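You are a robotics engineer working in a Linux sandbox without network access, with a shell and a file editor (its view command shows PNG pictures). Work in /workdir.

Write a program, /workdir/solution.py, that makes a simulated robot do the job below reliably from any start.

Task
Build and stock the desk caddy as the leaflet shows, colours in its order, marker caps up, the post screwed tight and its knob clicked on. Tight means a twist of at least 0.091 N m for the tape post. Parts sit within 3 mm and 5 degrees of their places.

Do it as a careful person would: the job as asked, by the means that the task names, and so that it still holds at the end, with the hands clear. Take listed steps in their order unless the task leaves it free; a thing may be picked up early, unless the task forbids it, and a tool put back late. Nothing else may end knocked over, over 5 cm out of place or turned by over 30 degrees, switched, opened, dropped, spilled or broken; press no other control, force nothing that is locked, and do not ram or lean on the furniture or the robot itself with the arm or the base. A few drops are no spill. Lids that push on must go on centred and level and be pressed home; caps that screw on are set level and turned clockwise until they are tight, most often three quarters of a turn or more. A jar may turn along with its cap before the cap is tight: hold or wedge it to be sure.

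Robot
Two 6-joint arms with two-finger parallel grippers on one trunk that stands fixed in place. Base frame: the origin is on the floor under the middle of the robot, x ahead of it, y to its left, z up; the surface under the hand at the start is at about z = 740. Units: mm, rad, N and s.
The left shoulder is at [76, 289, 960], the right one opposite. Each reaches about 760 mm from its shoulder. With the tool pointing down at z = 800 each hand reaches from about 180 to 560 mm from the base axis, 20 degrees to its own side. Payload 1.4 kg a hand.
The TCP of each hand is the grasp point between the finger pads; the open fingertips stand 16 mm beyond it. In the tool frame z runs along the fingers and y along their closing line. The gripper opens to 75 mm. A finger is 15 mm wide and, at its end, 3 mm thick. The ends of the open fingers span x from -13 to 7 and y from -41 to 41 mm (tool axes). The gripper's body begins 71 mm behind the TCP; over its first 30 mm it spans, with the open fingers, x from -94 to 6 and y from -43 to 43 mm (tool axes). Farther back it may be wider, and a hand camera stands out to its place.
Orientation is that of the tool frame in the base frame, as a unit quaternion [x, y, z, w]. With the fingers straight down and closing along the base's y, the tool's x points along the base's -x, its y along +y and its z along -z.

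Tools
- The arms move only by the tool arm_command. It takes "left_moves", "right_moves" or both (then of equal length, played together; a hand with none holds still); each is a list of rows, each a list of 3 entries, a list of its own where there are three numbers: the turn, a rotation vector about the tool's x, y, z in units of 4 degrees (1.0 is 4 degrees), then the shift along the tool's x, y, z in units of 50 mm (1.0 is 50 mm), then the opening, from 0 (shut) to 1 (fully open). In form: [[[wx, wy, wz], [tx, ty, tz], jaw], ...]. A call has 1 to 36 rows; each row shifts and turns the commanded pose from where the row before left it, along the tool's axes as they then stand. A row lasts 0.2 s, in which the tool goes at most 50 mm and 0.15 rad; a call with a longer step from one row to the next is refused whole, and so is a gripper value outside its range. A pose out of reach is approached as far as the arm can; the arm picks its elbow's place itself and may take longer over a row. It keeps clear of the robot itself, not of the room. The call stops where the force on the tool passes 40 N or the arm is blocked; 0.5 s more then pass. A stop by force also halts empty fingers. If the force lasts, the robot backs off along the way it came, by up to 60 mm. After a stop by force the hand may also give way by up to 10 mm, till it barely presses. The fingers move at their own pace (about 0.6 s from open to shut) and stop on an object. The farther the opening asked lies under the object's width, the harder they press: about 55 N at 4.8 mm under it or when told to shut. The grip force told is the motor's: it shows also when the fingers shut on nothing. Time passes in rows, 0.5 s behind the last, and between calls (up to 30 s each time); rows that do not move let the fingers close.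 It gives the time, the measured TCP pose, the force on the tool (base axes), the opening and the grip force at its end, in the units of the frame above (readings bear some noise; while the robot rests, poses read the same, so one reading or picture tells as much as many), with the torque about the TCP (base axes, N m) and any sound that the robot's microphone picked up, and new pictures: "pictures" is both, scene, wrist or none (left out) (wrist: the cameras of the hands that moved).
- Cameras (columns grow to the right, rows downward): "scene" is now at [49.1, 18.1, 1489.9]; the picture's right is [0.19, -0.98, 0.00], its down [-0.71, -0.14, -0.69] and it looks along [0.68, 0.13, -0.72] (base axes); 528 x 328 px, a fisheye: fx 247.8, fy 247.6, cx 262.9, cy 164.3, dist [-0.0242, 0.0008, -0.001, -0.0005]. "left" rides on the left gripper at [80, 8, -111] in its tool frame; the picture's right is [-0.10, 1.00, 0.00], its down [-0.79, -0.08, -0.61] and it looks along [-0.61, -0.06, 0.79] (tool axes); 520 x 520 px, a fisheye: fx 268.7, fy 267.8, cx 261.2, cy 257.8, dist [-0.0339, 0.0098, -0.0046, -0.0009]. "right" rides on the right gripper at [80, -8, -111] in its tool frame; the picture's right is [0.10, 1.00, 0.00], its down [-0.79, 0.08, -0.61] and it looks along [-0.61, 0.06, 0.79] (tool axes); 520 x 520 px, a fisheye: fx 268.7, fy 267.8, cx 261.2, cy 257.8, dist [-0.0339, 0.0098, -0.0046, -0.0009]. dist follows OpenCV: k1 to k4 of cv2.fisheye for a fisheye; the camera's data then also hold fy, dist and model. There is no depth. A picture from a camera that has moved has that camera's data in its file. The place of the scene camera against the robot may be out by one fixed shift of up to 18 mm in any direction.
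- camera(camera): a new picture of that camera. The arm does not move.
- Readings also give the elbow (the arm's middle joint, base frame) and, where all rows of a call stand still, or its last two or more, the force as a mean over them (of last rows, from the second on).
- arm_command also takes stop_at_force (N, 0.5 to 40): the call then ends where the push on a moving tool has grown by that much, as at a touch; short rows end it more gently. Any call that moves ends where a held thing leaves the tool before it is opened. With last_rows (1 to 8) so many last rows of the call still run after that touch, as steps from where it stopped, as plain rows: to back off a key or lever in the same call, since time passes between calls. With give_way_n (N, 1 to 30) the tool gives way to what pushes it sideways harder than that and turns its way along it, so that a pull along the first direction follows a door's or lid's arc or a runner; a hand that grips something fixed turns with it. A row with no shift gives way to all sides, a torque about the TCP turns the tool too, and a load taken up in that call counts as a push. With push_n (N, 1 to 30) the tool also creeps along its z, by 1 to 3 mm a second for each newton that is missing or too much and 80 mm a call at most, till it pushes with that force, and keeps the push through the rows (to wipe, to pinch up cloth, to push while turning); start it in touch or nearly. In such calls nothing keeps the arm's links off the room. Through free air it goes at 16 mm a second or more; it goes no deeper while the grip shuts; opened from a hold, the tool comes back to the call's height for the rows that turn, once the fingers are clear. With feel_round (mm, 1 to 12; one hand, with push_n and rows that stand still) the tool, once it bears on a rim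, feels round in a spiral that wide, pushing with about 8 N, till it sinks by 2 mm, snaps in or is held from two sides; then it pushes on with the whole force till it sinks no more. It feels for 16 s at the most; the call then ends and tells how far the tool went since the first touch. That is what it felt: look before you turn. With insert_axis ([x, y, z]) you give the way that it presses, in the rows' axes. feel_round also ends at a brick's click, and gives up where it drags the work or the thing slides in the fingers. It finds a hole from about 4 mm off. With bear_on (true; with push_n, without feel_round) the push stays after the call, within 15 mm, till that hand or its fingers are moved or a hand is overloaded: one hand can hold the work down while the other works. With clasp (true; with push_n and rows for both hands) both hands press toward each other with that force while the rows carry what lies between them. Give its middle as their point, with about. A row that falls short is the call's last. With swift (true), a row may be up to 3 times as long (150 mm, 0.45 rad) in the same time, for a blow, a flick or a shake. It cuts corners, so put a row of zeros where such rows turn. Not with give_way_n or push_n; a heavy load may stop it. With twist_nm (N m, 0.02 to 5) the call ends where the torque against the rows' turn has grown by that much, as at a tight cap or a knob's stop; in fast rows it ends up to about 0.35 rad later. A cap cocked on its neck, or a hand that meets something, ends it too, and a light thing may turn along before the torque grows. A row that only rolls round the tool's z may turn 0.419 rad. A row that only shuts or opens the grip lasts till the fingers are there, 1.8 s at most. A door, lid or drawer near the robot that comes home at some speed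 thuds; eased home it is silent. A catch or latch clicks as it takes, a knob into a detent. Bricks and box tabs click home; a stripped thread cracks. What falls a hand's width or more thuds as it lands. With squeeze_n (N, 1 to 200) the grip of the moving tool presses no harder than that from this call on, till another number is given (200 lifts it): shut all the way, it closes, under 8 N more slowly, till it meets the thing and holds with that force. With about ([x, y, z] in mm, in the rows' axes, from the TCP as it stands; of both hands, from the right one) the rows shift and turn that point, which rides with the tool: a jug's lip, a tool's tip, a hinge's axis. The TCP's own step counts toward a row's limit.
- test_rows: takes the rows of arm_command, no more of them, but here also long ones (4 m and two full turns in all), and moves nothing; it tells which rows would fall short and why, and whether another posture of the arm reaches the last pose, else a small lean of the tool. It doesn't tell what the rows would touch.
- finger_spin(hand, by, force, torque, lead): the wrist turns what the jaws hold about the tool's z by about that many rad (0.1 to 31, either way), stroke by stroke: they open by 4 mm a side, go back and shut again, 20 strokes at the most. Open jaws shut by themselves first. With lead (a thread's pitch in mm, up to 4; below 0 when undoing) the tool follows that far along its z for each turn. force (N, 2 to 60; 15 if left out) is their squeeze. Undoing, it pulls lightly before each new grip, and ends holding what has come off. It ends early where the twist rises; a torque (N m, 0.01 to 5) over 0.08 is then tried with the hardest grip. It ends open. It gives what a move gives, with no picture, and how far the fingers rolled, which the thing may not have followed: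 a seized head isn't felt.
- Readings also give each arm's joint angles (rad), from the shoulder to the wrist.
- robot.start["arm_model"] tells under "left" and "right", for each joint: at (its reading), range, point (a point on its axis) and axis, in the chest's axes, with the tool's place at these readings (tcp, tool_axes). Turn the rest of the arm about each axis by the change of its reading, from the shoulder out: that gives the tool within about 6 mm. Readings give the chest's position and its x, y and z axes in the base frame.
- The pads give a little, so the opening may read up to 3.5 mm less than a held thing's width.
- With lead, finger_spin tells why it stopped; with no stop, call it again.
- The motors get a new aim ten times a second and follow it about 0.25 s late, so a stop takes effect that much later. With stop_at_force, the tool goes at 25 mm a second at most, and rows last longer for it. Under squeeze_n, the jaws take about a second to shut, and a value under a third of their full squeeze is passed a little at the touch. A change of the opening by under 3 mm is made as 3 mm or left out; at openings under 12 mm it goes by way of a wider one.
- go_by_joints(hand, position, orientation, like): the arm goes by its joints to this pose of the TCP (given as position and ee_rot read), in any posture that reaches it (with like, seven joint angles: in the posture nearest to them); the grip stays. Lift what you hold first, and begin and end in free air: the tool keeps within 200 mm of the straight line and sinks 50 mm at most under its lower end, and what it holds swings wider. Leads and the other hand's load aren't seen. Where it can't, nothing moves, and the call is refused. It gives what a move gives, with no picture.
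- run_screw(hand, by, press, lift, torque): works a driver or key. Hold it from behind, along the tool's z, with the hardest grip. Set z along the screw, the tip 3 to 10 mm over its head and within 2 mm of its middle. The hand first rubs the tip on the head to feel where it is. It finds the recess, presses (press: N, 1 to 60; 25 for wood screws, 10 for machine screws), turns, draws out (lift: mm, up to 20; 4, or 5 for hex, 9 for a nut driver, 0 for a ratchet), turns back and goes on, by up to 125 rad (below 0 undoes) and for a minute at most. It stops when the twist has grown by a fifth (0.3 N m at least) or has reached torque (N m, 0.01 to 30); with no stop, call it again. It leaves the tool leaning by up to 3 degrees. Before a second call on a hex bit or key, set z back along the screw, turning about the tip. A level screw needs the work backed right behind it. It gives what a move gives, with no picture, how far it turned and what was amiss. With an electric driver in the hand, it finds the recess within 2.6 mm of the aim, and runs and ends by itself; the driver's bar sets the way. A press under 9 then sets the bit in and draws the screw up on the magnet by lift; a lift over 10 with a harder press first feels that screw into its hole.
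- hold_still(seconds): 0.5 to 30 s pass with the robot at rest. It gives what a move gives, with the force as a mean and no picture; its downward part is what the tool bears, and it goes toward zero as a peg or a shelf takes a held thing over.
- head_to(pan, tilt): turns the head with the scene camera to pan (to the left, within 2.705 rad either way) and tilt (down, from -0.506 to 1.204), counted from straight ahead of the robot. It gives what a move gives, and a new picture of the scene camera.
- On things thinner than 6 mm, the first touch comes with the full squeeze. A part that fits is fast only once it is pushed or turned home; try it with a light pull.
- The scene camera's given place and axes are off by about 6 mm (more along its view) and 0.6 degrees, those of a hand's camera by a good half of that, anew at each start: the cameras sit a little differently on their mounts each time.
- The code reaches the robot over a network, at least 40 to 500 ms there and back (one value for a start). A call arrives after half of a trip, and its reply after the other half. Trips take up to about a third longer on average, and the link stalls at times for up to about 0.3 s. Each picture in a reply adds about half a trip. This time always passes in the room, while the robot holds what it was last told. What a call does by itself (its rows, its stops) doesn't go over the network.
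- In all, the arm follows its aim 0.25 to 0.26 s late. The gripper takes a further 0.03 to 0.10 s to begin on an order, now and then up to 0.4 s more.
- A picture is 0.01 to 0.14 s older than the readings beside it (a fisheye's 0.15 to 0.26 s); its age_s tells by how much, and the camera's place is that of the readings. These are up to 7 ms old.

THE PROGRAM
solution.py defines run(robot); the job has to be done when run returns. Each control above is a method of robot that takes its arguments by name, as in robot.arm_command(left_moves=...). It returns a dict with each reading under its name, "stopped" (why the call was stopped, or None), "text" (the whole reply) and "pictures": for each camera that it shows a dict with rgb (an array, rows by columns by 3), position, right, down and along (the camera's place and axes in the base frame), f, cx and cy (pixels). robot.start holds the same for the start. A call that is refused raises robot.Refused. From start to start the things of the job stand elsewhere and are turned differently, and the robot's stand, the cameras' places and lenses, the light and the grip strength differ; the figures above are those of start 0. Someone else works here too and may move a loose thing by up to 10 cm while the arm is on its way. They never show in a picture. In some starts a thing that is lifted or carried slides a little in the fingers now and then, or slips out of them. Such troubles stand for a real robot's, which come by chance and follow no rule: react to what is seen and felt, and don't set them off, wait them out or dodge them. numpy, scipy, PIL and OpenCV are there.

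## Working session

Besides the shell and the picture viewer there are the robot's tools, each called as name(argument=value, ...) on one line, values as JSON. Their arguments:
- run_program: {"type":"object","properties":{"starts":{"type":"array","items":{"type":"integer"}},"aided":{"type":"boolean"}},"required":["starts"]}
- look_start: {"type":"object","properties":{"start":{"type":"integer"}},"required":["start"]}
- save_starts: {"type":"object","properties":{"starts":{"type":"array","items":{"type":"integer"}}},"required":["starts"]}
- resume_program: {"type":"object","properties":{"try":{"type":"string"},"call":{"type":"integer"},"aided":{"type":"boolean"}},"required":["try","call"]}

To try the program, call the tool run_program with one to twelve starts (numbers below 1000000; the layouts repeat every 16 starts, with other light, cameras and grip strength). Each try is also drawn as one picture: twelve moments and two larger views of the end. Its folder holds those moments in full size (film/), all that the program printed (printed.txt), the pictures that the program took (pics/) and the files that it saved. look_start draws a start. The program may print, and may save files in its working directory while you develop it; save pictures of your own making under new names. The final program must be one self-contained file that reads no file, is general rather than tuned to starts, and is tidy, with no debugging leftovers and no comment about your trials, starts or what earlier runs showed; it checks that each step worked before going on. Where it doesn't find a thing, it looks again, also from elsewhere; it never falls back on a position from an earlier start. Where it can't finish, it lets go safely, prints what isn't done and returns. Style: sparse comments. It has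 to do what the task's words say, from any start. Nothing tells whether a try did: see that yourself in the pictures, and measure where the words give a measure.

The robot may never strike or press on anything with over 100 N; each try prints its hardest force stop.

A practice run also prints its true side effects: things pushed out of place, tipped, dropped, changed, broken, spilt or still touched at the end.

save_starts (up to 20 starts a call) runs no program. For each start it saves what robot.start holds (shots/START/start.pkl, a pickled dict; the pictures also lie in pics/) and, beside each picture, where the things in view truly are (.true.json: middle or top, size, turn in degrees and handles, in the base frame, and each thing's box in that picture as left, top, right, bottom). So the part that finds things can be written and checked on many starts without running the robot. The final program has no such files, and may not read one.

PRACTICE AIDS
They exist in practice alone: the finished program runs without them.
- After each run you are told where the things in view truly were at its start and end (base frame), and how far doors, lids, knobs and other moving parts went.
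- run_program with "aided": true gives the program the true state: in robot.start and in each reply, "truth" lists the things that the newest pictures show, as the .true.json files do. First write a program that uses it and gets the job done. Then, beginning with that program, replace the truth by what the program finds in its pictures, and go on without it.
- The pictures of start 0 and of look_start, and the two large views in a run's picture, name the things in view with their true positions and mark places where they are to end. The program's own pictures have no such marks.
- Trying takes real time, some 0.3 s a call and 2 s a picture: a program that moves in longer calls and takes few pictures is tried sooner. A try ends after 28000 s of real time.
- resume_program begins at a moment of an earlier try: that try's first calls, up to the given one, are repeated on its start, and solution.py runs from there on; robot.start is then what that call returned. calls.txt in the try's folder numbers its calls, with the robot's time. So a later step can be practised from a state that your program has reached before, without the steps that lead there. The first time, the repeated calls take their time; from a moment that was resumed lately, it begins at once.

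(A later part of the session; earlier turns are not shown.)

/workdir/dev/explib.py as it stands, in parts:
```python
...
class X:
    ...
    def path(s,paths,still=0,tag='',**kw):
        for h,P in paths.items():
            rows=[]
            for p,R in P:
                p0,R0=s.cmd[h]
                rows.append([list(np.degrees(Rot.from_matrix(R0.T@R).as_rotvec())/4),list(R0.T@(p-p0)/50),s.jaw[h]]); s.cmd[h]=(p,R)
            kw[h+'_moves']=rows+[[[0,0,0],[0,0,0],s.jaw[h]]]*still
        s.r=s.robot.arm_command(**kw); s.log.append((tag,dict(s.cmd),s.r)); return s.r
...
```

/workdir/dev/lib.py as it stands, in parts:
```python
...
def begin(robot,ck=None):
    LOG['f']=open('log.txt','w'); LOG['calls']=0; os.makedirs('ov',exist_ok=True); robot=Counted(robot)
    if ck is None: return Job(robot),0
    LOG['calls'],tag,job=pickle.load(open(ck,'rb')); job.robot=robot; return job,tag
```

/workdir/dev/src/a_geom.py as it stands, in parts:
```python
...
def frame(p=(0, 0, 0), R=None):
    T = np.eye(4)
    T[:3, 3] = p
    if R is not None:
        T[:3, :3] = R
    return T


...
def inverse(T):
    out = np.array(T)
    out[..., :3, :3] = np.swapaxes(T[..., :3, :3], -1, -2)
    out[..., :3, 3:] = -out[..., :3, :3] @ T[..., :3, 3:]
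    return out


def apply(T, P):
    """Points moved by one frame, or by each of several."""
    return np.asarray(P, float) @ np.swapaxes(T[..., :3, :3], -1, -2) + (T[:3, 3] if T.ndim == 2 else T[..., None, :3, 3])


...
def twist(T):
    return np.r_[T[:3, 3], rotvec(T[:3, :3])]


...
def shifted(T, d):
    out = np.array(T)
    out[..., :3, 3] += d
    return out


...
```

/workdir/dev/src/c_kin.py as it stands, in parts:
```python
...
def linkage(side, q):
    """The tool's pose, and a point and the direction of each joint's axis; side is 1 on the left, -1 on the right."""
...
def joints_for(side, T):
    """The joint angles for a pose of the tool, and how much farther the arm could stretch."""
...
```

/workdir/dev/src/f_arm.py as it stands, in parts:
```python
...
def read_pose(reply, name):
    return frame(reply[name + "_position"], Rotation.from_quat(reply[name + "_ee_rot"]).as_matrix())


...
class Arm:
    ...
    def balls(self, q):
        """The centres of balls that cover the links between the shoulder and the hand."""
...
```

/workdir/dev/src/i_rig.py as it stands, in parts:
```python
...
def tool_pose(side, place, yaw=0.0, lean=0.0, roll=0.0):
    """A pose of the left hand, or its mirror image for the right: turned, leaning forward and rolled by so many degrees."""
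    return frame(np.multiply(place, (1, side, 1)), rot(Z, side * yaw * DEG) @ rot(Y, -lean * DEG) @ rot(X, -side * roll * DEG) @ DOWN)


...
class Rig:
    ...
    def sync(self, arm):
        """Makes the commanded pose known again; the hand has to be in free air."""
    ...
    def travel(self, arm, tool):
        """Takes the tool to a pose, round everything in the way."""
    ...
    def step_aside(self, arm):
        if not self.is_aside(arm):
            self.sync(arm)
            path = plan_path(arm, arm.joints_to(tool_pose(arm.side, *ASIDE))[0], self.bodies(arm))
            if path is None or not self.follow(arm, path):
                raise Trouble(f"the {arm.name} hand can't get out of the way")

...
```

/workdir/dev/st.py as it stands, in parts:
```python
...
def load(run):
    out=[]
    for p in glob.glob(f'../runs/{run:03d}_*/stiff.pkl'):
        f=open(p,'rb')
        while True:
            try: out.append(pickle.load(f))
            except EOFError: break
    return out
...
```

```bash
cd /workdir/dev/src; cat k_handler.py l_job.py; cat ../lib.py; cat ../st.py; cat ../ov.py
```

```text
# ---------------------------------------------------------------- taking, carrying and setting down

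SQUEEZE = {"long wall": 200, "cross wall": 200, "plate": 30, "post": 200, "knob": 200, "roll": 15, "memo": 15, "marker": 20}
SPARE, OVER, HOVER = 12.0, 4.0, 14.0
Plan = namedtuple("Plan", "score arm thing grasp stopover")


def circling(count, radius, per_turn=8):
    a = np.arange(count) * 2 * np.pi / per_turn
    return np.c_[np.cos(a), np.sin(a)] * np.reshape(radius, (-1, 1))


class Handler(Lookout):
    def lift_of(self, thing):
        """How far a thing has to be lifted to be free."""
        return 25 + (thing.site.entries[0] if thing.site and thing.parent is thing.site.parent else 0)

    def source(self, arm, thing):
        return Station(arm, thing, thing.pose(), self.lift_of(thing))

    def target(self, arm, thing, site):
        return Station(arm, thing, site.pose(), site.entries[0] + OVER + HOVER, SPARE)

    def stopovers(self, thing):
        """Free places where a thing can stand to be taken anew, the best first."""
        obstacles = Obstacles(self.arms[0], thing.family(), other_arm=False).points
        spots = grid(np.arange(270, 520, 30), np.arange(-440, 441, 40))
        room = cKDTree(obstacles[obstacles[:, 2] < TABLE + 100, :2]).query(spots)[0] - norm(thing.shape.points[:, :2]).max()
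        merit = np.minimum(room, 70) - 0.2 * np.abs(np.min([norm(spots - shoulder(side)[:2]) for side in (1, -1)], 0) - 320)
        sites = [site for site in self.berths.get(thing.kind, []) if not any(site.holds(t, 10, 200) for t in self.things(thing.kind))]
        for _ in range(8 * (thing.kind not in RACKS)):
            i = np.argmax(merit)
            if room[i] > 20:
                turns = np.arange(0, np.pi, np.pi / 4)[:1 if len(SYMMETRIES[thing.kind]) > 2 else 4]
                sites += [Site(None, flat(*spots[i], TABLE, turn), (0.0,)) for turn in turns]
            merit[norm(spots - spots[i]) < 90] = -np.inf
        return sites

    def plan(self, things, site, grasps):
        """The best way to get one of some like things to a site: in one go, or else by way of a stopover."""
        loaded = [arm for arm in self.arms if arm.held in things]
        plans = []
        for arm, thing in product(self.arms, () if loaded else things):
            score, grasp = best_grasp([self.source(arm, thing), self.target(arm, thing, site)], grasps)
            plans.append(Plan(score, arm, thing, grasp, None))
        if not any(plan.grasp for plan in plans):
            for thing in [arm.held for arm in loaded] or things:
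                sources, targets = [self.source(arm, thing) for arm in self.arms], [self.target(arm, thing, site) for arm in self.arms]
                for stopover in self.stopovers(thing):
                    onward = max(best_grasp([Station(t.arm, thing, stopover.pose(), 25 + stopover.entries[0]), t], grasps)[0] for t in targets)
                    for arm, source in zip(self.arms, sources):
                        if not loaded or arm.held:
                            stations = [self.target(arm, thing, stopover)] + [source] * (not loaded)
                            score, grasp = best_grasp(stations, [self.hold_of(arm)] if loaded else GRASPS[thing.kind])
                            way = norm(stopover.pose()[:2, 3] - [thing.pose()[:2, 3], site.pose()[:2, 3]]).sum()
                            plans.append(Plan(score + max(onward, -5) - way / 600, arm, thing, grasp, stopover))
        plans = [plan for plan in plans if plan.grasp]
        if not plans:
            raise Trouble(f"no hand can bring the {things[0]}")
        return max(plans, key=lambda plan: plan.score)

    def hold_of(self, arm):
        return arm.grasp._replace(tool=inverse(arm.held.local))

    def fetch(self, things, site, grasps):
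        """Gets one of some like things into a hand so that it can go to a site; gives the hand, and the site turned to suit it."""
        for _ in range(5):
            for arm in self.arms:
                if arm.held in things and any(arm.grasp is grasp for grasp in grasps):
                    reach = self.target(arm, arm.held, site).reach(self.hold_of(arm))
                    if reach:
                        return arm, site.turned(reach.symmetry)
            _, arm, thing, grasp, stopover = plan = self.plan(things, site, grasps)
            note("plan", thing, arm.name, plan.score, "lean", np.degrees(np.arccos(-grasp.tool[2, 2])), grasp.tool[:3, 3], stopover and stopover.pose()[:3, 3])  #D
            if not arm.held:
                self.pick(arm, thing, grasp)
            reach = stopover and self.target(arm, thing, stopover).reach(self.hold_of(arm))
            if reach:
                self.lower(arm, stopover.turned(reach.symmetry))
                self.release(arm, stopover.turned(reach.symmetry))
        raise Trouble(f"the {things[0]} can't be had the right way")

    def sight(self, arm, thing, spread):
        """Checks in a new picture where a thing is."""
        root = thing.root()
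        root.loosen(spread)
        picture = self.look(arm)
        if thing.match and not seen(thing):
            root.loosen(loose(10, 1, 0, 8))
            self.world.look(picture)
        note("  sight", thing, thing.match)  #D
        if not seen(thing):
            lost = thing if seen(root) else root
            lost.known = False
            raise Trouble(f"the {lost} is not where it was")

    def pick(self, arm, thing, grasp):
        lift = self.lift_of(thing)
        self.grab(arm, thing, grasp)
        self.line(arm, shifted(arm.pose(), lift * Z), 8)
        self.loosen_grip(arm, 1.5)
        self.look(arm)
        note("  held", thing.match, "width", arm.width, twist(thing.local @ grasp.tool) / loose(1, 1, 1, 1))  #D

    def grab(self, arm, thing, grasp, lift=None):
        reach = self.source(arm, thing).reach(grasp)
        thing.local = thing.local @ reach.symmetry
        self.step_aside(self.other(arm))
        arm.jaw = grasp.opening
        self.travel(arm, shifted(reach.tool, max(32, self.lift_of(thing)) * Z))
        self.sight(arm, thing, loose(4, 0.5, 0, 3))
        self.line(arm, shifted(thing.pose() @ grasp.tool, 12 * Z), 8)
        self.sight(arm, thing, loose(0.7, 0.3, 0, 0.3))
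        self.settle(arm, thing.pose() @ grasp.tool)
        note("  at grasp", twist(inverse(thing.pose() @ grasp.tool) @ arm.pose()) / loose(1, 1, 1, 1))  #D
        self.set_jaw(arm, 0, SQUEEZE[thing.kind])
        note("  width", arm.width, "grip", arm.grip)  #D
        if not -4.2 < arm.width - grasp.width < 2.5:
            self.set_jaw(arm, grasp.opening)
            thing.known = False
            raise Trouble(f"the {thing} is not in the grip")
        local = inverse(arm.pose()) @ thing.pose()
        pad = apply(local, apply(grasp.tool, PAD))
        local = shifted(turned(local, np.cross(local[:3, :3] @ grasp.tool[:3, 1], Y), pad), -pad[1] * Y)
        thing.root().loosen(loose(2, 0, 0, 1.5))
        thing.put(arm, local, np.zeros(6))
        arm.held, arm.grasp = thing, grasp

    def loosen_grip(self, arm, scale):
        """Allows for a held thing having slid and turned between the pads."""
        thing = arm.held
        root = adjoint(frame(PAD - thing.local[:3, 3])) * scale * (1, 0.15, 1, 0.25 * DEG, 1.5 * DEG, 0.25 * DEG)
        self.world.covariance[thing.at, thing.at] += root @ root.T

    def offset(self, arm, site):
        """The pose of the held thing in the axes of its site."""
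        return inverse(site.pose()) @ arm.held.pose()

    def guide(self, arm, site, offsets):
        """Moves the held thing through poses that are given in the axes of its site."""
        if not self.trace(arm, site.pose() @ np.array(offsets) @ inverse(arm.held.local), free=False):
            raise Trouble(f"the {arm.held} has met something")

    def approach(self, arm, site, offset):
        """Brings the held thing to a pose over its site, by sight."""
        thing = arm.held
        self.travel(arm, site.pose() @ shifted(offset, HOVER * Z) @ inverse(thing.local))
        for scale in (1, 0.15):
            self.loosen_grip(arm, 2 * scale)
            if site.parent:
                self.sight(arm, site.parent, scale * loose(4, 1, 0.1, 3))
            else:
                self.look(arm)
            note("  approach", thing.match, twist(inverse(offset) @ self.offset(arm, site)) / loose(1, 1, 1, 1), "grip", twist(thing.local @ arm.grasp.tool) / loose(1, 1, 1, 1))  #D
            self.line(arm, site.pose() @ offset @ inverse(thing.local), 6)
        note("  ready", twist(inverse(offset) @ self.offset(arm, site)) / loose(1, 1, 1, 1))  #D

    def report(self, arm, site, tag):  #D
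        note("  " + tag, twist(self.offset(arm, site)) / loose(1, 1, 1, 1), "force", arm.force)  #D

    def descend(self, arm, site, height):
        """Takes the held thing straight down to a height over its site, in stages."""
        now = self.offset(arm, site)[2, 3]
        for stage in np.array_split(np.append(np.arange(now - 4, height, -4), height), int(abs(now - height) / 22) + 1):
            self.guide(arm, site, [frame(z * Z) for z in stage])
            if self.offset(arm, site)[2, 3] > max(stage[-1], 0) + 5:
                raise Trouble(f"the {arm.held} is held up")

    def enter(self, arm, site, entry, stance=np.eye(4), point=np.zeros(3)):
        """Lowers a point of the held thing past a height, circling so that it finds its way."""
        aim = np.zeros(2)
        for radius in (1.3, 1.3, 2, 2, 3, 3):
            offsets = aim + circling(17, radius * np.sin(np.linspace(0.3, np.pi, 17)))
            self.guide(arm, site, [shifted(stance, (*xy, z)) for xy, z in zip(offsets, np.linspace(entry + 2, entry - 6, 17))])
            miss = apply(self.offset(arm, site), point) - apply(stance, point)
            note("  entry", entry, miss, arm.force)  #D
            if miss[2] < entry - 2.5:
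                return
            aim = np.clip(aim - 0.5 * miss[:2], -4, 4)
        raise Trouble(f"the {arm.held} does not go in")

    def lower(self, arm, site, press=3.5):
        """Takes the held thing to a site and lowers it in."""
        self.approach(arm, site, frame((site.entries[0] + OVER) * Z))
        for entry in site.entries:
            if self.offset(arm, site)[2, 3] > entry + 7:
                self.descend(arm, site, entry + 2)
            if entry:
                self.enter(arm, site, entry)
        self.descend(arm, site, -press)
        self.report(arm, site, "down")  #D

    def check_seat(self, arm, site):
        if site.parent:
            site.parent.loosen(loose(3, 0, 0, 1.5))
        self.loosen_grip(arm, 1.5)
        self.look(arm)
        self.report(arm, site, "seen")  #D
        if not site.holds(arm.held, 3.5, 4):
            raise Trouble(f"the {arm.held} does not sit right")

    def release(self, arm, site):
        thing = arm.held
        self.relax(arm)
        arm.held, thing.site = None, site
        thing.put(site.parent, site.local, loose(1, 1.5, 1, 1) if site.parent else loose(1, 0.15, 0.1, 1))
        thing.root().loosen(loose(2, 0, 0, 1))
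        self.set_jaw(arm, min(FULL_OPENING, arm.grasp.width + SPARE))
        self.line(arm, shifted(arm.pose(), 40 * Z), 8)
        self.sight(arm, thing, loose(0.5, 0, 0, 0.3))
        note("  released", twist(inverse(site.pose()) @ thing.pose()) / loose(1, 1, 1, 1))  #D

    def recover(self):
        """Takes the hands out of touch with whatever they were working on."""
        for arm in self.arms:
            if arm.pose()[2, 3] < TABLE + 210 and not self.is_aside(arm):
                self.relax(arm)
                low = apply(arm.held.pose(), arm.held.shape.points)[:, 2].min() if arm.held else arm.pose()[2, 3] - 16
                tools = np.array([shifted(arm.pose(), h * Z) for h in np.arange(0, max(TABLE + 100 - low, 20), 6)])
                self.trace(arm, tools[:1 + np.cumprod(ease(arm, tools[1:])[0] > -0.15).sum()], free=False)
# ---------------------------------------------------------------- the job

PLATE_X, PLATE_Z = GROOVE_X + (SLOTS[2] + SLOTS[3]) / 2, GROOVE_FLOOR + WALL_TOP - 6.3
Step = namedtuple("Step", "kind colour site insert")


class Job(Handler):
    def __init__(self, robot):
        super().__init__(robot)
        self.placed = []

    def install(self, step):
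        for attempt in range(8):
            try:
                things = [thing for thing in self.things(step.kind, step.colour) if thing not in self.placed]
                for thing in [self.base] + [t.root() for t in things] + things:
                    if not thing.known:
                        self.find_again(thing, [step.site] * (thing in things))
                grasps = SCREWING if step.kind == "post" else GRASPS[step.kind]
                arm, site = self.fetch(things, step.site, grasps)
                thing = arm.held
                step.insert(arm, site)
                self.release(arm, site)
                if not site.holds(thing):
                    raise Trouble(f"the {thing} does not sit right")
                self.placed.append(thing)
                return
            except Trouble as trouble:
                note("TROUBLE", trouble)  #D
                self.recover()
        raise Trouble(f"the {step.kind} is not in its place")

    def corner_first(self, arm, site):
        """Sets one corner of a long wall into its groove, slides it to the end and lets the rest follow."""
        depth = site.entries[0]
        end = -np.sign(apply(inverse(arm.held.local), arm.camera.local[:3, 3])[0])

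        def cornered(inward, aside, height, tilt):
            return shifted(turned(np.eye(4), end * tilt * DEG * Y, 93.5 * end * X), (-end * inward, aside, height))
        self.approach(arm, site, cornered(5, 0, depth + OVER, 3.5))
        self.enter(arm, site, depth, cornered(5, 0, 0, 3.5), 93.5 * end * X)
        self.guide(arm, site, [cornered(inward, 0, -0.5, 3.5) for inward in np.linspace(4, -2.5, 6)]
                   + [cornered(-2.5 + 2.5 * t, 0.8 * np.sin(8 * np.pi * t), -3 * t, 3.5 * (1 - t)) for t in np.linspace(0, 1, 25)])
        self.report(arm, site, "level")  #D
        self.check_seat(arm, site)

    def straight_in(self, arm, site):
        self.lower(arm, site)
        self.check_seat(arm, site)

    def screw_on(self, arm, site):
        pass

    def click_on(self, arm, site):
        pass

    def steps(self):
        def at(x, y, z, *entries, yaw=0.0):
            return Site(self.base, flat(x, y, z, yaw), entries)
        far_first = sorted((GROOVE_Y, -GROOVE_Y), key=lambda y: -apply(self.base.pose(), y * Y)[0])
        steps = [Step("long wall", None, at(GROOVE_X, y, GROOVE_FLOOR, BASE_TOP - GROOVE_FLOOR), self.corner_first) for y in far_first]
        steps += [Step("cross wall", None, at(GROOVE_X + x, 0, BASE_TOP, 50.8, 25.6, yaw=np.pi / 2), self.straight_in) for x in SLOTS]
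        steps += [Step("plate", None, at(PLATE_X, 0, PLATE_Z, 21.3, 13, 6.3), self.straight_in), Step("post", None, at(STUD_X, 0, BASE_TOP, 12.5), self.screw_on)]
        for i, colour in enumerate(ROLL_COLOURS):
            above = POST_LENGTH - i * ROLL_HEIGHT
            steps.append(Step("roll", colour, at(STUD_X, 0, BASE_TOP + i * ROLL_HEIGHT, above + 10, above), self.straight_in))
        steps.append(Step("knob", None, at(STUD_X, 0, BASE_TOP + POST_LENGTH, 10), self.click_on))
        steps += [Step("memo", colour, at(GROOVE_X + (a + b) / 2, 0, BASE_TOP, 65.8), self.straight_in) for colour, a, b in zip(MEMO_COLOURS, SLOTS, SLOTS[1:])]
        return steps + [Step("marker", colour, at(PLATE_X + x, 0, BASE_TOP, 60.5), self.straight_in) for colour, x in zip(MARKER_COLOURS, HOLES)]
import sys,glob,pickle,time,os
sys.path.insert(0,'/workdir/dev')
for _f in sorted(glob.glob('/workdir/dev/src/*.py')): exec(compile(open(_f).read(),_f,'exec'))
from PIL import Image
np.set_printoptions(precision=2,suppress=True,linewidth=200)
def save(im,path): Image.fromarray(np.clip(np.asarray(im),0,255).astype(np.uint8)).save(path)
def tile(ims,n):
    ims=list(ims); h=max(i.shape[0] for i in ims); w=max(i.shape[1] for i in ims)
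    ims=[np.pad(i,((0,h-i.shape[0]),(0,w-i.shape[1]),(0,0))) for i in ims]
    while len(ims)%n: ims.append(ims[0]*0)
    return np.vstack([np.hstack(ims[i:i+n]) for i in range(0,len(ims),n)])
def survey_log(s): return pickle.load(open(glob.glob(f'/workdir/runs/01[01]_start{s}')[0]+'/log.pkl','rb'))
def draw(world,pic,bodies=None,k=2,gam=0.7,box=None,col=(255,0,0)):
    im=cv2.resize((255*(pic.rgb/255.)**gam).astype(np.uint8),None,fx=k,fy=k,interpolation=cv2.INTER_CUBIC)
    if bodies is None:
        bodies=world.present()+[f for a in world.arms if a.camera is pic.camera for f in a.fingers]
    for o in (world.outlines(pic,bodies) if bodies else []):
        for u in (o.uv+.5)*k-.5: cv2.circle(im,(int(round(u[0])),int(round(u[1]))),1 if k>3 else 0,col,-1)
    if box is not None: im=im[max(0,int(box[1]*k)):int(box[3]*k),max(0,int(box[0]*k)):int(box[2]*k)]
    return np.ascontiguousarray(np.rot90(im,2)) if pic.rgb.shape[0]==520 else im
def truth_of(r):
    T={}
    for t in r.get('truth',[]): T.setdefault(t['name'],[]).append(t)
    return T
def tpose(ts,z=740):
    c=np.mean([t['centre'] for t in ts],0); return flat(c[0],c[1],z,ts[0]['yaw']*DEG)
# ---- dev harness
LOG={'f':None,'n':0,'calls':0}
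def note(*a):
    if LOG['f']: print('[%d]'%LOG['calls'],*[fmt(x) for x in a],file=LOG['f'],flush=True)
def fmt(x):
    if isinstance(x,Match): return '<e%.2f c%.2f s%.2f n%d%s>'%(x.edges,x.colour,x.share,x.count,'' if x.fits else ' NO')
    if isinstance(x,(float,np.floating)): return '%.2f'%x
    if isinstance(x,np.ndarray): return '('+' '.join('%.1f'%v for v in x.ravel())+')'
    return x
WATCH=set()
def record(job,tool,r):
    with open('stiff.pkl','ab') as f:
        for a in job.arms: pickle.dump((LOG['calls'],tool,a.side,joints_for(a.side,a.command)[0],joints_for(a.side,read_pose(r,a.name))[0],r[a.name+'_force'],r[a.name+'_wrist_torque'],r.get(a.name+'_mean force'),r['stopped']),f)
def odd(tool,r):
    new=[k for k in r if not k.startswith(('left','right','chest','head')) and k not in('stopped','text','clock','pictures','truth')]
    if new: note('ODD',{k:r[k] for k in new})
    for t in r.get('truth',[]):
        if t['name'] in WATCH: note('TRUTH',t)
    if r['stopped']: note('STOPPED',r['stopped'])
def snap(job,pic):
    if LOG['f']:
        ok,png=cv2.imencode('.png',pic.rgb)
        d=dict(f=pic.focus[0],fy=pic.focus[1],cx=pic.middle[0],cy=pic.middle[1],dist=pic.distortion)
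        pickle.dump((job.world,pic.camera,d,png),open('ov/%04d.pkl'%LOG['calls'],'wb'))
def unsnap(run,call,start='*'):
    w,cam,d,png=pickle.load(open(glob.glob(f'/workdir/runs/{run:03d}_start{start}/ov/{call:04d}.pkl')[0],'rb'))
    d['rgb']=cv2.imdecode(png,1); return w,Picture(d,cam)
def show(job,pic):
    if LOG['f']:
        cv2.imwrite('ov/%04d.jpg'%LOG['calls'],draw(job.world,pic,k=2)[...,::-1],[cv2.IMWRITE_JPEG_QUALITY,92])
class Counted:
    def __init__(s,robot): s.r=robot; s.start=robot.start; s.Refused=robot.Refused; s.last=robot.start
    def __getattr__(s,n):
        def f(**k):
            LOG['calls']+=1; s.last=getattr(s.r,n)(**k); return s.last
        return f
def checkpoint(job,tag):
    r,job.robot=job.robot,None; pickle.dump((LOG['calls'],tag,job),open('ck_%04d.pkl'%LOG['calls'],'wb')); job.robot=r; note('=== checkpoint',tag)
def begin(robot,ck=None):
    LOG['f']=open('log.txt','w'); LOG['calls']=0; os.makedirs('ov',exist_ok=True); robot=Counted(robot)
    if ck is None: return Job(robot),0
    LOG['calls'],tag,job=pickle.load(open(ck,'rb')); job.robot=robot; return job,tag
from lib import *
def load(run):
    out=[]
    for p in glob.glob(f'../runs/{run:03d}_*/stiff.pkl'):
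        f=open(p,'rb')
        while True:
            try: out.append(pickle.load(f))
            except EOFError: break
    return out
if __name__=='__main__':
    D=load(int(sys.argv[1])); side=int(sys.argv[2]); last=None; A=[];B=[]
    for n,tool,s,qc,q,F,M,mf,st in D:
        if s!=side: continue
        T,P,ax=linkage(s,q); J=np.r_[np.cross(ax,T[:3,3]-P).T/1000,ax.T]
        tau=J.T@np.r_[F,M]
        print(n,tool[:5],'dq',((qc-q)*1e3).round(0),'moved',None if last is None else ((q-last)*1e3).round(0),'tau',tau.round(2)); last=q
import sys,cv2,numpy as np,glob
d=glob.glob(f'/workdir/runs/{int(sys.argv[1]):03d}_*')[0]
if len(sys.argv)>2 and sys.argv[2][0]=='s': d=glob.glob(f'/workdir/runs/{int(sys.argv[1]):03d}_start{sys.argv.pop(2)[1:]}')[0]
ims=[]
for a in sys.argv[2:]:
    full=a.endswith('f'); im=cv2.imread(f'{d}/ov/{int(a.rstrip("f")):04d}.jpg')
    im=cv2.resize(im,(640,640*im.shape[0]//im.shape[1]),interpolation=cv2.INTER_AREA) if full or im.shape[0]!=1040 else im[260:900,200:840]
    im=np.ascontiguousarray(np.pad(im,((0,640-im.shape[0]),(0,0),(0,0)))); cv2.putText(im,a,(5,20),0,0.7,(0,255,255),2); ims.append(im)
n=min(3,len(ims)) if len(ims)!=4 else 2
while len(ims)%n: ims.append(ims[0]*0)
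cv2.imwrite('/workdir/tmp/a.png',np.vstack([np.hstack(ims[i:i+n]) for i in range(0,len(ims),n)]))
```

```bash
cd /workdir/dev; cat ../runs/021_start14/log.txt; python st.py 21 -1 | tail -14; cat ../runs/021_start14/calls.txt | tail -22 | cut -c1-250
```

```text
[23] === checkpoint 0
[25] knob <e0.72 c0.87 s0.82 n99> (560.0 -329.2 750.0)
[27] knob <e0.50 c0.25 s0.98 n95> (560.2 -329.2 749.9)
[29] knob <e0.80 c0.72 s0.98 n97> (563.1 -332.0 749.8)
[31] knob <e0.64 c0.74 s0.97 n96> (562.8 -331.3 749.8)
[31] plan post right 2.68 lean 60.00 (-6.1 0.0 55.5) (270.0 -120.0 740.0)
[33]   sight post <e0.75 c0.60 s1.00 n110>
[35]   sight post <e0.60 c0.58 s1.00 n112>
[38]   at grasp (35.8 1.4 -64.5 -0.0 0.3 -0.1)
[39]   width 0.00 grip 37.70
27 arm_c dq [ 2. 14.  0. -0. -1.  1.] moved [-0. -0.  0. -0. -0. -0.] tau [ 0.02 -1.05 -0.71 -0.33 -0.02  0.02]
28 arm_c dq [-4. 10. -3.  1. -8. -8.] moved [ -257.   595. -1275.  1608.  -736. -1722.] tau [ 1.39  0.76  1.97  1.74 -0.22  0.37]
29 arm_c dq [-4. 10. -2.  0. -8. -8.] moved [-0. -0. -1.  1.  0. -0.] tau [ 1.13  0.86  1.92  1.62 -0.1   0.33]
30 arm_c dq [  4. -20.  14. -13.   7.  11.] moved [  39. -457.  869. -928.  186.  820.] tau [-1.1  -0.39 -1.91 -1.23  0.45 -0.31]
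31 arm_c dq [  2. -20.  11. -12.   5.  10.] moved [ 2. -0.  2. -1.  2.  1.] tau [-0.99 -0.17 -1.69 -1.13  0.45 -0.29]
32 arm_c dq [  -4.  221.   82. -292.    3.   -3.] moved [1234. -250.  243.  838.  866.  419.] tau [-0.26 -0.48 -0.17  0.46  0.42 -0.15]
33 arm_c dq [  -2.  221.   81. -292.    2.   -1.] moved [-2. -1.  1. -0.  1. -2.] tau [-0.06 -0.18 -0.04  0.23  0.1  -0.03]
34 arm_c dq [ -11.  236.   49. -275.    2.   -9.] moved [-87.  61.  19. -84.  20. -37.] tau [ 0.23 -0.26  0.15  0.42 -0.19  0.09]
35 arm_c dq [ -11.  236.   48. -275.    2.   -9.] moved [-0. -0.  0. -0.  0. -0.] tau [ 0.11 -0.26  0.01  0.32 -0.08  0.07]
36 arm_c dq [  -9.  248.   37. -277.    1.   -7.] moved [  2.  28.  10. -37.  -1.   2.] tau [ 0.05 -0.36 -0.16  0.25  0.11 -0.02]
37 arm_c dq [  -5.  241.   42. -280.    0.   -6.] moved [-3.  8. -5.  1.  1. -3.] tau [-0.01 -0.3  -0.04  0.25  0.07  0.01]
38 arm_c dq [  -9.  251.   29. -272.    1.   -5.] moved [ 2. -9. 14. -8. -0.  0.] tau [ 0.31 -0.42 -0.81 -0.26 -0.11 -0.1 ]
39 arm_c dq [  -6.  250.   29. -271.    0.   -7.] moved [-2.  1. -0. -1.  0.  2.] tau [-0.06 -0.02  0.03  0.1   0.05 -0.03]
40 arm_c dq [  -6.  249.   30. -273.    1.   -5.] moved [ 0.  1. -1.  1. -0. -1.] tau [ 0.04 -0.09  0.16  0.26 -0.03 -0.01]
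19 53.4 s arm_command
20 54.3 s arm_command
21 57.4 s arm_command
22 58.3 s arm_command
23 62.0 s arm_command
24 96.4 s arm_command
25 97.3 s arm_command
26 100.2 s arm_command
27 101.1 s arm_command
28 105.8 s arm_command
29 106.7 s arm_command
30 109.3 s arm_command
31 110.2 s arm_command
32 124.8 s arm_command
33 125.6 s arm_command
34 129.8 s arm_command
35 130.7 s arm_command
36 134.4 s arm_command
37 137.7 s arm_command
38 141.0 s arm_command
39 142.4 s arm_command
40 143.7 s arm_command
```

```bash
cd /workdir/dev; ls ../runs/021_start14 ../runs/021_start14/*/ | head -70; cat ../runs/021_start14/printed.txt | tail; python - <<'E'
from st import *
D=load(21)
for n,tool,s,qc,q,F,M,mf,st in D:
    if s==-1 and 29<=n<=33: print(n,qc,q,linkage(s,qc)[0][:3,3],linkage(s,q)[0][:3,3])
E
```

```text
../runs/021_start14:
calls.txt
ck_0023.pkl
film
film.png
log.txt
ov
pics
printed.txt
solution.py
stiff.pkl

../runs/021_start14/film/:
00_0s.png
01_5s.png
02_9s.png
03_35s.png
04_44s.png
05_50s.png
06_57s.png
07_96s.png
08_106s.png
09_134s.png
10_142s.png
11_144s.png

../runs/021_start14/ov/:
0005.jpg
0005.pkl
0007.jpg
0007.pkl
0009.jpg
0009.pkl
0011.jpg
0011.pkl
0013.jpg
0013.pkl
0016.jpg
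0016.pkl
0018.jpg
0018.pkl
0020.jpg
0020.pkl
0022.jpg
0022.pkl
0025.jpg
0025.pkl
0027.jpg
0027.pkl
0029.jpg
0029.pkl
0031.jpg
0031.pkl
0033.jpg
0033.pkl
0035.jpg
0035.pkl

../runs/021_start14/pics/:
000_left.json
000_left.png
000_right.json
000_right.png
000_scene.json
000_scene.png
006_scene.json
006_scene.png
009_left.json
009_left.png
011_left.json
             ~~~~~~~~~^^^^^^^^^^^^^^^^^^^^^^^^^^^^^^^^^^^^^^^
  File "/workdir/dev/src/k_handler.py", line 76, in fetch
    self.pick(arm, thing, grasp)
    ~~~~~~~~~^^^^^^^^^^^^^^^^^^^
  File "/workdir/dev/src/k_handler.py", line 99, in pick
    self.grab(arm, thing, grasp)
    ~~~~~~~~~^^^^^^^^^^^^^^^^^^^
  File "/workdir/dev/src/k_handler.py", line 121, in grab
    raise Trouble(f"the {thing} is not in the grip")
lib.Trouble: the post is not in the grip
29 [-0.33  1.08  0.98  1.16  0.76 -1.81] [-0.32  1.07  0.98  1.16  0.77 -1.8 ] [ 552.46 -371.25  801.58] [ 552.8 -370.8  804.8]
30 [-0.28  0.59  1.87  0.22  0.96 -0.97] [-0.29  0.61  1.85  0.23  0.95 -0.98] [ 509.31 -361.67  808.03] [ 508.6 -362.5  802.5]
31 [-0.28  0.59  1.87  0.22  0.96 -0.97] [-0.28  0.61  1.86  0.23  0.96 -0.98] [ 509.31 -361.67  808.03] [ 508.1 -361.8  802. ]
32 [ 0.95  0.58  2.18  0.78  1.82 -0.56] [ 0.95  0.36  2.1   1.07  1.82 -0.56] [ 222.18 -185.38  778.02] [ 224.  -180.6  855.9]
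33 [ 0.95  0.58  2.18  0.78  1.82 -0.56] [ 0.95  0.36  2.1   1.07  1.82 -0.56] [ 222.18 -185.38  778.02] [ 224.3 -181.   856. ]
```

View /workdir/runs/021_start14/film/11_144s.png

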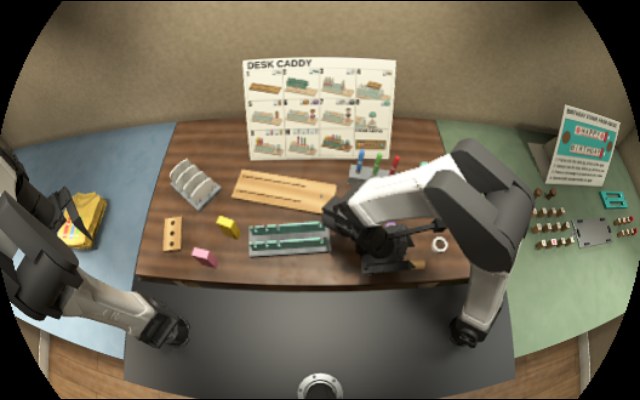

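```bash
cd /workdir; cat > solution.py <<'E'
import sys; sys.path.insert(0,'/workdir/dev')
from lib import *
def run(robot):
    s=-1
    here=read_pose(robot.start,'right')
    def rows(poses):
        out=[];last=here
        for T in poses:
            st=twist(inverse(last)@T); last=T
            out.append([(st[3:]/(4*DEG)).tolist(),(st[:3]/50).tolist(),0.67])
        return out
    G=linkage(s,np.array([0.95,0.58,2.18,0.78,1.82,-0.56]))[0]
    print(G)
    r=robot.test_rows(right_moves=rows([shifted(G,h*Z) for h in (150,120,100,90,80,70,60,40,20,0,-30)]))
    print(r.keys()); print(r['text'])
    print({k:v for k,v in r.items() if k not in('text',)})
E
```

```text
(no output)
```

run_program(starts=[14])

```text
start 14: the program ran to its end; ended at 0 s after 1 calls; force stops 0; side effects: none; picture: runs/022_start14/film.png
truly, at the start (base frame, mm): caddy base middle [464.0, 97.0, 753.0], turned -101.0 degrees; long caddy wall middle [298.0, 74.0, 772.0], turned -85.0 degrees; long caddy wall middle [340.0, 77.0, 772.0], turned -85.0 degrees; caddy cross wall middle [519.0, 412.0, 777.0], turned -38.0 degrees; caddy cross wall middle [496.0, 382.0, 777.0], turned -38.0 degrees; caddy cross wall middle [473.0, 353.0, 777.0], turned -38.0 degrees; caddy cross wall middle [449.0, 323.0, 777.0], turned -38.0 degrees; marker plate middle [329.0, 405.0, 748.0], turned -171.0 degrees; red felt marker middle [496.0, -200.0, 805.0], turned -101.0 degrees; blue felt marker middle [513.0, -110.0, 805.0], turned -101.0 degrees; green felt marker middle [504.0, -155.0, 805.0], turned -101.0 degrees; yellow memo block middle [339.0, 230.0, 779.0], turned 161.0 degrees; pink memo block middle [255.0, 282.0, 779.0], turned 170.0 degrees; purple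 tape roll middle [345.0, -190.0, 747.0], turned 10.0 degrees; orange tape roll middle [413.0, -197.0, 747.0], turned -175.0 degrees; black tape roll middle [397.0, -118.0, 747.0], turned 152.0 degrees
truly, at the end (base frame, mm): caddy base middle [464.0, 97.0, 753.0], turned -101.0 degrees; long caddy wall middle [298.0, 74.0, 772.0], turned -85.0 degrees; long caddy wall middle [340.0, 77.0, 772.0], turned -85.0 degrees; caddy cross wall middle [519.0, 412.0, 777.0], turned -38.0 degrees; caddy cross wall middle [496.0, 382.0, 777.0], turned -38.0 degrees; caddy cross wall middle [473.0, 353.0, 777.0], turned -38.0 degrees; caddy cross wall middle [449.0, 323.0, 777.0], turned -38.0 degrees; marker plate middle [329.0, 405.0, 748.0], turned -171.0 degrees; red felt marker middle [496.0, -200.0, 805.0], turned -101.0 degrees; blue felt marker middle [513.0, -110.0, 805.0], turned -101.0 degrees; green felt marker middle [504.0, -155.0, 805.0], turned -101.0 degrees; yellow memo block middle [339.0, 230.0, 779.0], turned 161.0 degrees; pink memo block middle [255.0, 282.0, 779.0], turned 170.0 degrees; purple tape roll middle [345.0, -190.0, 747.0], turned 10.0 degrees; orange tape roll middle [413.0, -197.0, 747.0], turned -175.0 degrees; black tape roll middle [397.0, -118.0, 747.0], turned 152.0 degrees
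[[  -0.01   -1.     -0.02  221.29]
 [  -0.89    0.01   -0.45 -183.91]
 [   0.45    0.01   -0.89  778.82]
 [   0.      0.      0.      1.  ]]
dict_keys(['stopped', 'text', 'right hand would fall short', 'pictures'])
right hand would fall short: row 6, 7, 8, 9, 10, 11 (row 6: the arm would meet the robot's body; short by 4.0 mm and 0.0 rad; no clear posture reaches the last pose from here; it does with the tool turned by [-0.192, 0.175, -0.087] rad about the base axes)
{'stopped': None, 'right hand would fall short': "row 6, 7, 8, 9, 10, 11 (row 6: the arm would meet the robot's body; short by 4.0 mm and 0.0 rad; no clear posture reaches the last pose from here; it does with the tool turned by [-0.192, 0.175, -0.087] rad about the base axes)", 'pictures': {}}
```

```bash
cd /workdir; cat > solution.py <<'E'
import sys; sys.path.insert(0,'/workdir/dev')
from lib import *
def run(robot):
    job,_=begin(robot); job.step_aside(job.arms[0]); arm=job.arms[1]
    job.travel(arm,tool_pose(-1,(340,300,1000))); job.sync(arm)
    s=-1; rng=np.random.default_rng(int(abs(robot.start['left_position'][0])*10)); q0=joints_for(s,arm.command)[0]
    tree=cKDTree(CHEST); out=[]; t0=time.time()
    while len(out)<400 and time.time()-t0<420:
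        p=rng.uniform((150,-600,745),(650,250,1000)); R=rot(Z,rng.uniform(-np.pi,np.pi))@rot(Y,rng.uniform(0,1.3))@rot(Z,rng.uniform(-np.pi,np.pi))@DOWN
        q,spare=joints_for(s,frame(p,R))
        if spare<5 or (q<JOINT_LOW+0.03).any() or (q>JOINT_HIGH-0.03).any(): continue
        T=frame(p,R); d=min(tree.query(arm.balls(q))[0].min()-48,tree.query(apply(T,SHAPES['palm'].points))[0].min())
        if len(out)%3 and not -15<d<35: continue
        qs=np.linspace(q0,q,37)[1:]; rows=[]; last=arm.command
        for T in linkage(s,qs)[0]:
            st=twist(inverse(last)@T); last=T
            rows.append([(st[3:]/(4*DEG)).tolist(),(st[:3]/50).tolist(),1.0])
        try: r=robot.test_rows(right_moves=rows)
        except robot.Refused as e: r={'text':'REFUSED '+str(e)}
        out.append((q0,qs,r['text'])); pickle.dump(out,open('self.pkl','wb'))
    print(len(out),time.time()-t0)
E
```

```text
(no output)
```

run_program(starts=[14,6])

```text
start 14: the program ran to its end; ended at 77 s after 404 calls; force stops 0; side effects: none; picture: runs/023_start14/film.png
truly, at the start (base frame, mm): caddy base middle [464.0, 97.0, 753.0], turned -101.0 degrees; long caddy wall middle [298.0, 74.0, 772.0], turned -85.0 degrees; long caddy wall middle [340.0, 77.0, 772.0], turned -85.0 degrees; caddy cross wall middle [519.0, 412.0, 777.0], turned -38.0 degrees; caddy cross wall middle [496.0, 382.0, 777.0], turned -38.0 degrees; caddy cross wall middle [473.0, 353.0, 777.0], turned -38.0 degrees; caddy cross wall middle [449.0, 323.0, 777.0], turned -38.0 degrees; marker plate middle [329.0, 405.0, 748.0], turned -171.0 degrees; red felt marker middle [496.0, -200.0, 805.0], turned -101.0 degrees; blue felt marker middle [513.0, -110.0, 805.0], turned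 -101.0 degrees; green felt marker middle [504.0, -155.0, 805.0], turned -101.0 degrees; yellow memo block middle [339.0, 230.0, 779.0], turned 161.0 degrees; pink memo block middle [255.0, 282.0, 779.0], turned 170.0 degrees; purple tape roll middle [345.0, -190.0, 747.0], turned 10.0 degrees; orange tape roll middle [413.0, -197.0, 747.0], turned -175.0 degrees; black tape roll middle [397.0, -118.0, 747.0], turned 152.0 degrees
truly, at the end (base frame, mm): caddy base middle [464.0, 97.0, 753.0], turned -101.0 degrees; long caddy wall middle [298.0, 74.0, 772.0], turned -85.0 degrees; long caddy wall middle [340.0, 77.0, 772.0], turned -85.0 degrees; caddy cross wall middle [519.0, 412.0, 777.0], turned -38.0 degrees; caddy cross wall middle [496.0, 382.0, 777.0], turned -38.0 degrees; caddy cross wall middle [473.0, 353.0, 777.0], turned -38.0 degrees; caddy cross wall middle [449.0, 323.0, 777.0], turned -38.0 degrees; marker plate middle [329.0, 405.0, 748.0], turned -171.0 degrees; red felt marker middle [496.0, -200.0, 805.0], turned -101.0 degrees; blue felt marker middle [513.0, -110.0, 805.0], turned -101.0 degrees; green felt marker middle [504.0, -155.0, 805.0], turned -101.0 degrees; yellow memo block middle [339.0, 230.0, 779.0], turned 161.0 degrees; pink memo block middle [255.0, 282.0, 779.0], turned 170.0 degrees; purple tape roll middle [345.0, -190.0, 747.0], turned 10.0 degrees; orange tape roll middle [413.0, -197.0, 747.0], turned -175.0 degrees; black tape roll middle [397.0, -118.0, 747.0], turned 152.0 degrees
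400 72.4812126159668

start 6: the program ran to its end; ended at 141 s after 404 calls; force stops 0; side effects: none; picture: runs/023_start6/film.png
truly, at the start (base frame, mm): caddy base middle [485.0, 99.0, 753.0], turned -83.0 degrees; long caddy wall middle [290.0, 134.0, 772.0], turned -79.0 degrees; long caddy wall middle [331.0, 142.0, 772.0], turned -79.0 degrees; caddy cross wall middle [414.0, 409.0, 777.0], turned 27.0 degrees; caddy cross wall middle [431.0, 375.0, 777.0], turned 27.0 degrees; caddy cross wall middle [448.0, 341.0, 777.0], turned 27.0 degrees; caddy cross wall middle [466.0, 307.0, 777.0], turned 27.0 degrees; marker plate middle [290.0, 461.0, 748.0], turned -31.0 degrees; red felt marker middle [530.0, -216.0, 805.0], turned -90.0 degrees; blue felt marker middle [530.0, -124.0, 805.0], turned -90.0 degrees; green felt marker middle [530.0, -170.0, 805.0], turned -90.0 degrees; yellow memo block middle [310.0, 306.0, 779.0], turned -141.0 degrees; pink memo block middle [636.0, 432.0, 779.0], turned -93.0 degrees; purple tape roll middle [354.0, -86.0, 747.0], turned 179.0 degrees; orange tape roll middle [281.0, -94.0, 747.0], turned 48.0 degrees; black tape roll middle [656.0, -209.0, 747.0], turned -94.0 degrees
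truly, at the end (base frame, mm): caddy base middle [485.0, 99.0, 753.0], turned -83.0 degrees; long caddy wall middle [290.0, 134.0, 772.0], turned -79.0 degrees; long caddy wall middle [331.0, 142.0, 772.0], turned -79.0 degrees; caddy cross wall middle [414.0, 409.0, 777.0], turned 27.0 degrees; caddy cross wall middle [431.0, 375.0, 777.0], turned 27.0 degrees; caddy cross wall middle [448.0, 341.0, 777.0], turned 27.0 degrees; caddy cross wall middle [466.0, 307.0, 777.0], turned 27.0 degrees; marker plate middle [290.0, 461.0, 748.0], turned -31.0 degrees; red felt marker middle [530.0, -216.0, 805.0], turned -90.0 degrees; blue felt marker middle [530.0, -124.0, 805.0], turned -90.0 degrees; green felt marker middle [530.0, -170.0, 805.0], turned -90.0 degrees; yellow memo block middle [310.0, 306.0, 779.0], turned -141.0 degrees; pink memo block middle [636.0, 432.0, 779.0], turned -93.0 degrees; purple tape roll middle [354.0, -86.0, 747.0], turned 179.0 degrees; orange tape roll middle [281.0, -94.0, 747.0], turned 48.0 degrees; black tape roll middle [656.0, -209.0, 747.0], turned -94.0 degrees
400 106.04941153526306
```

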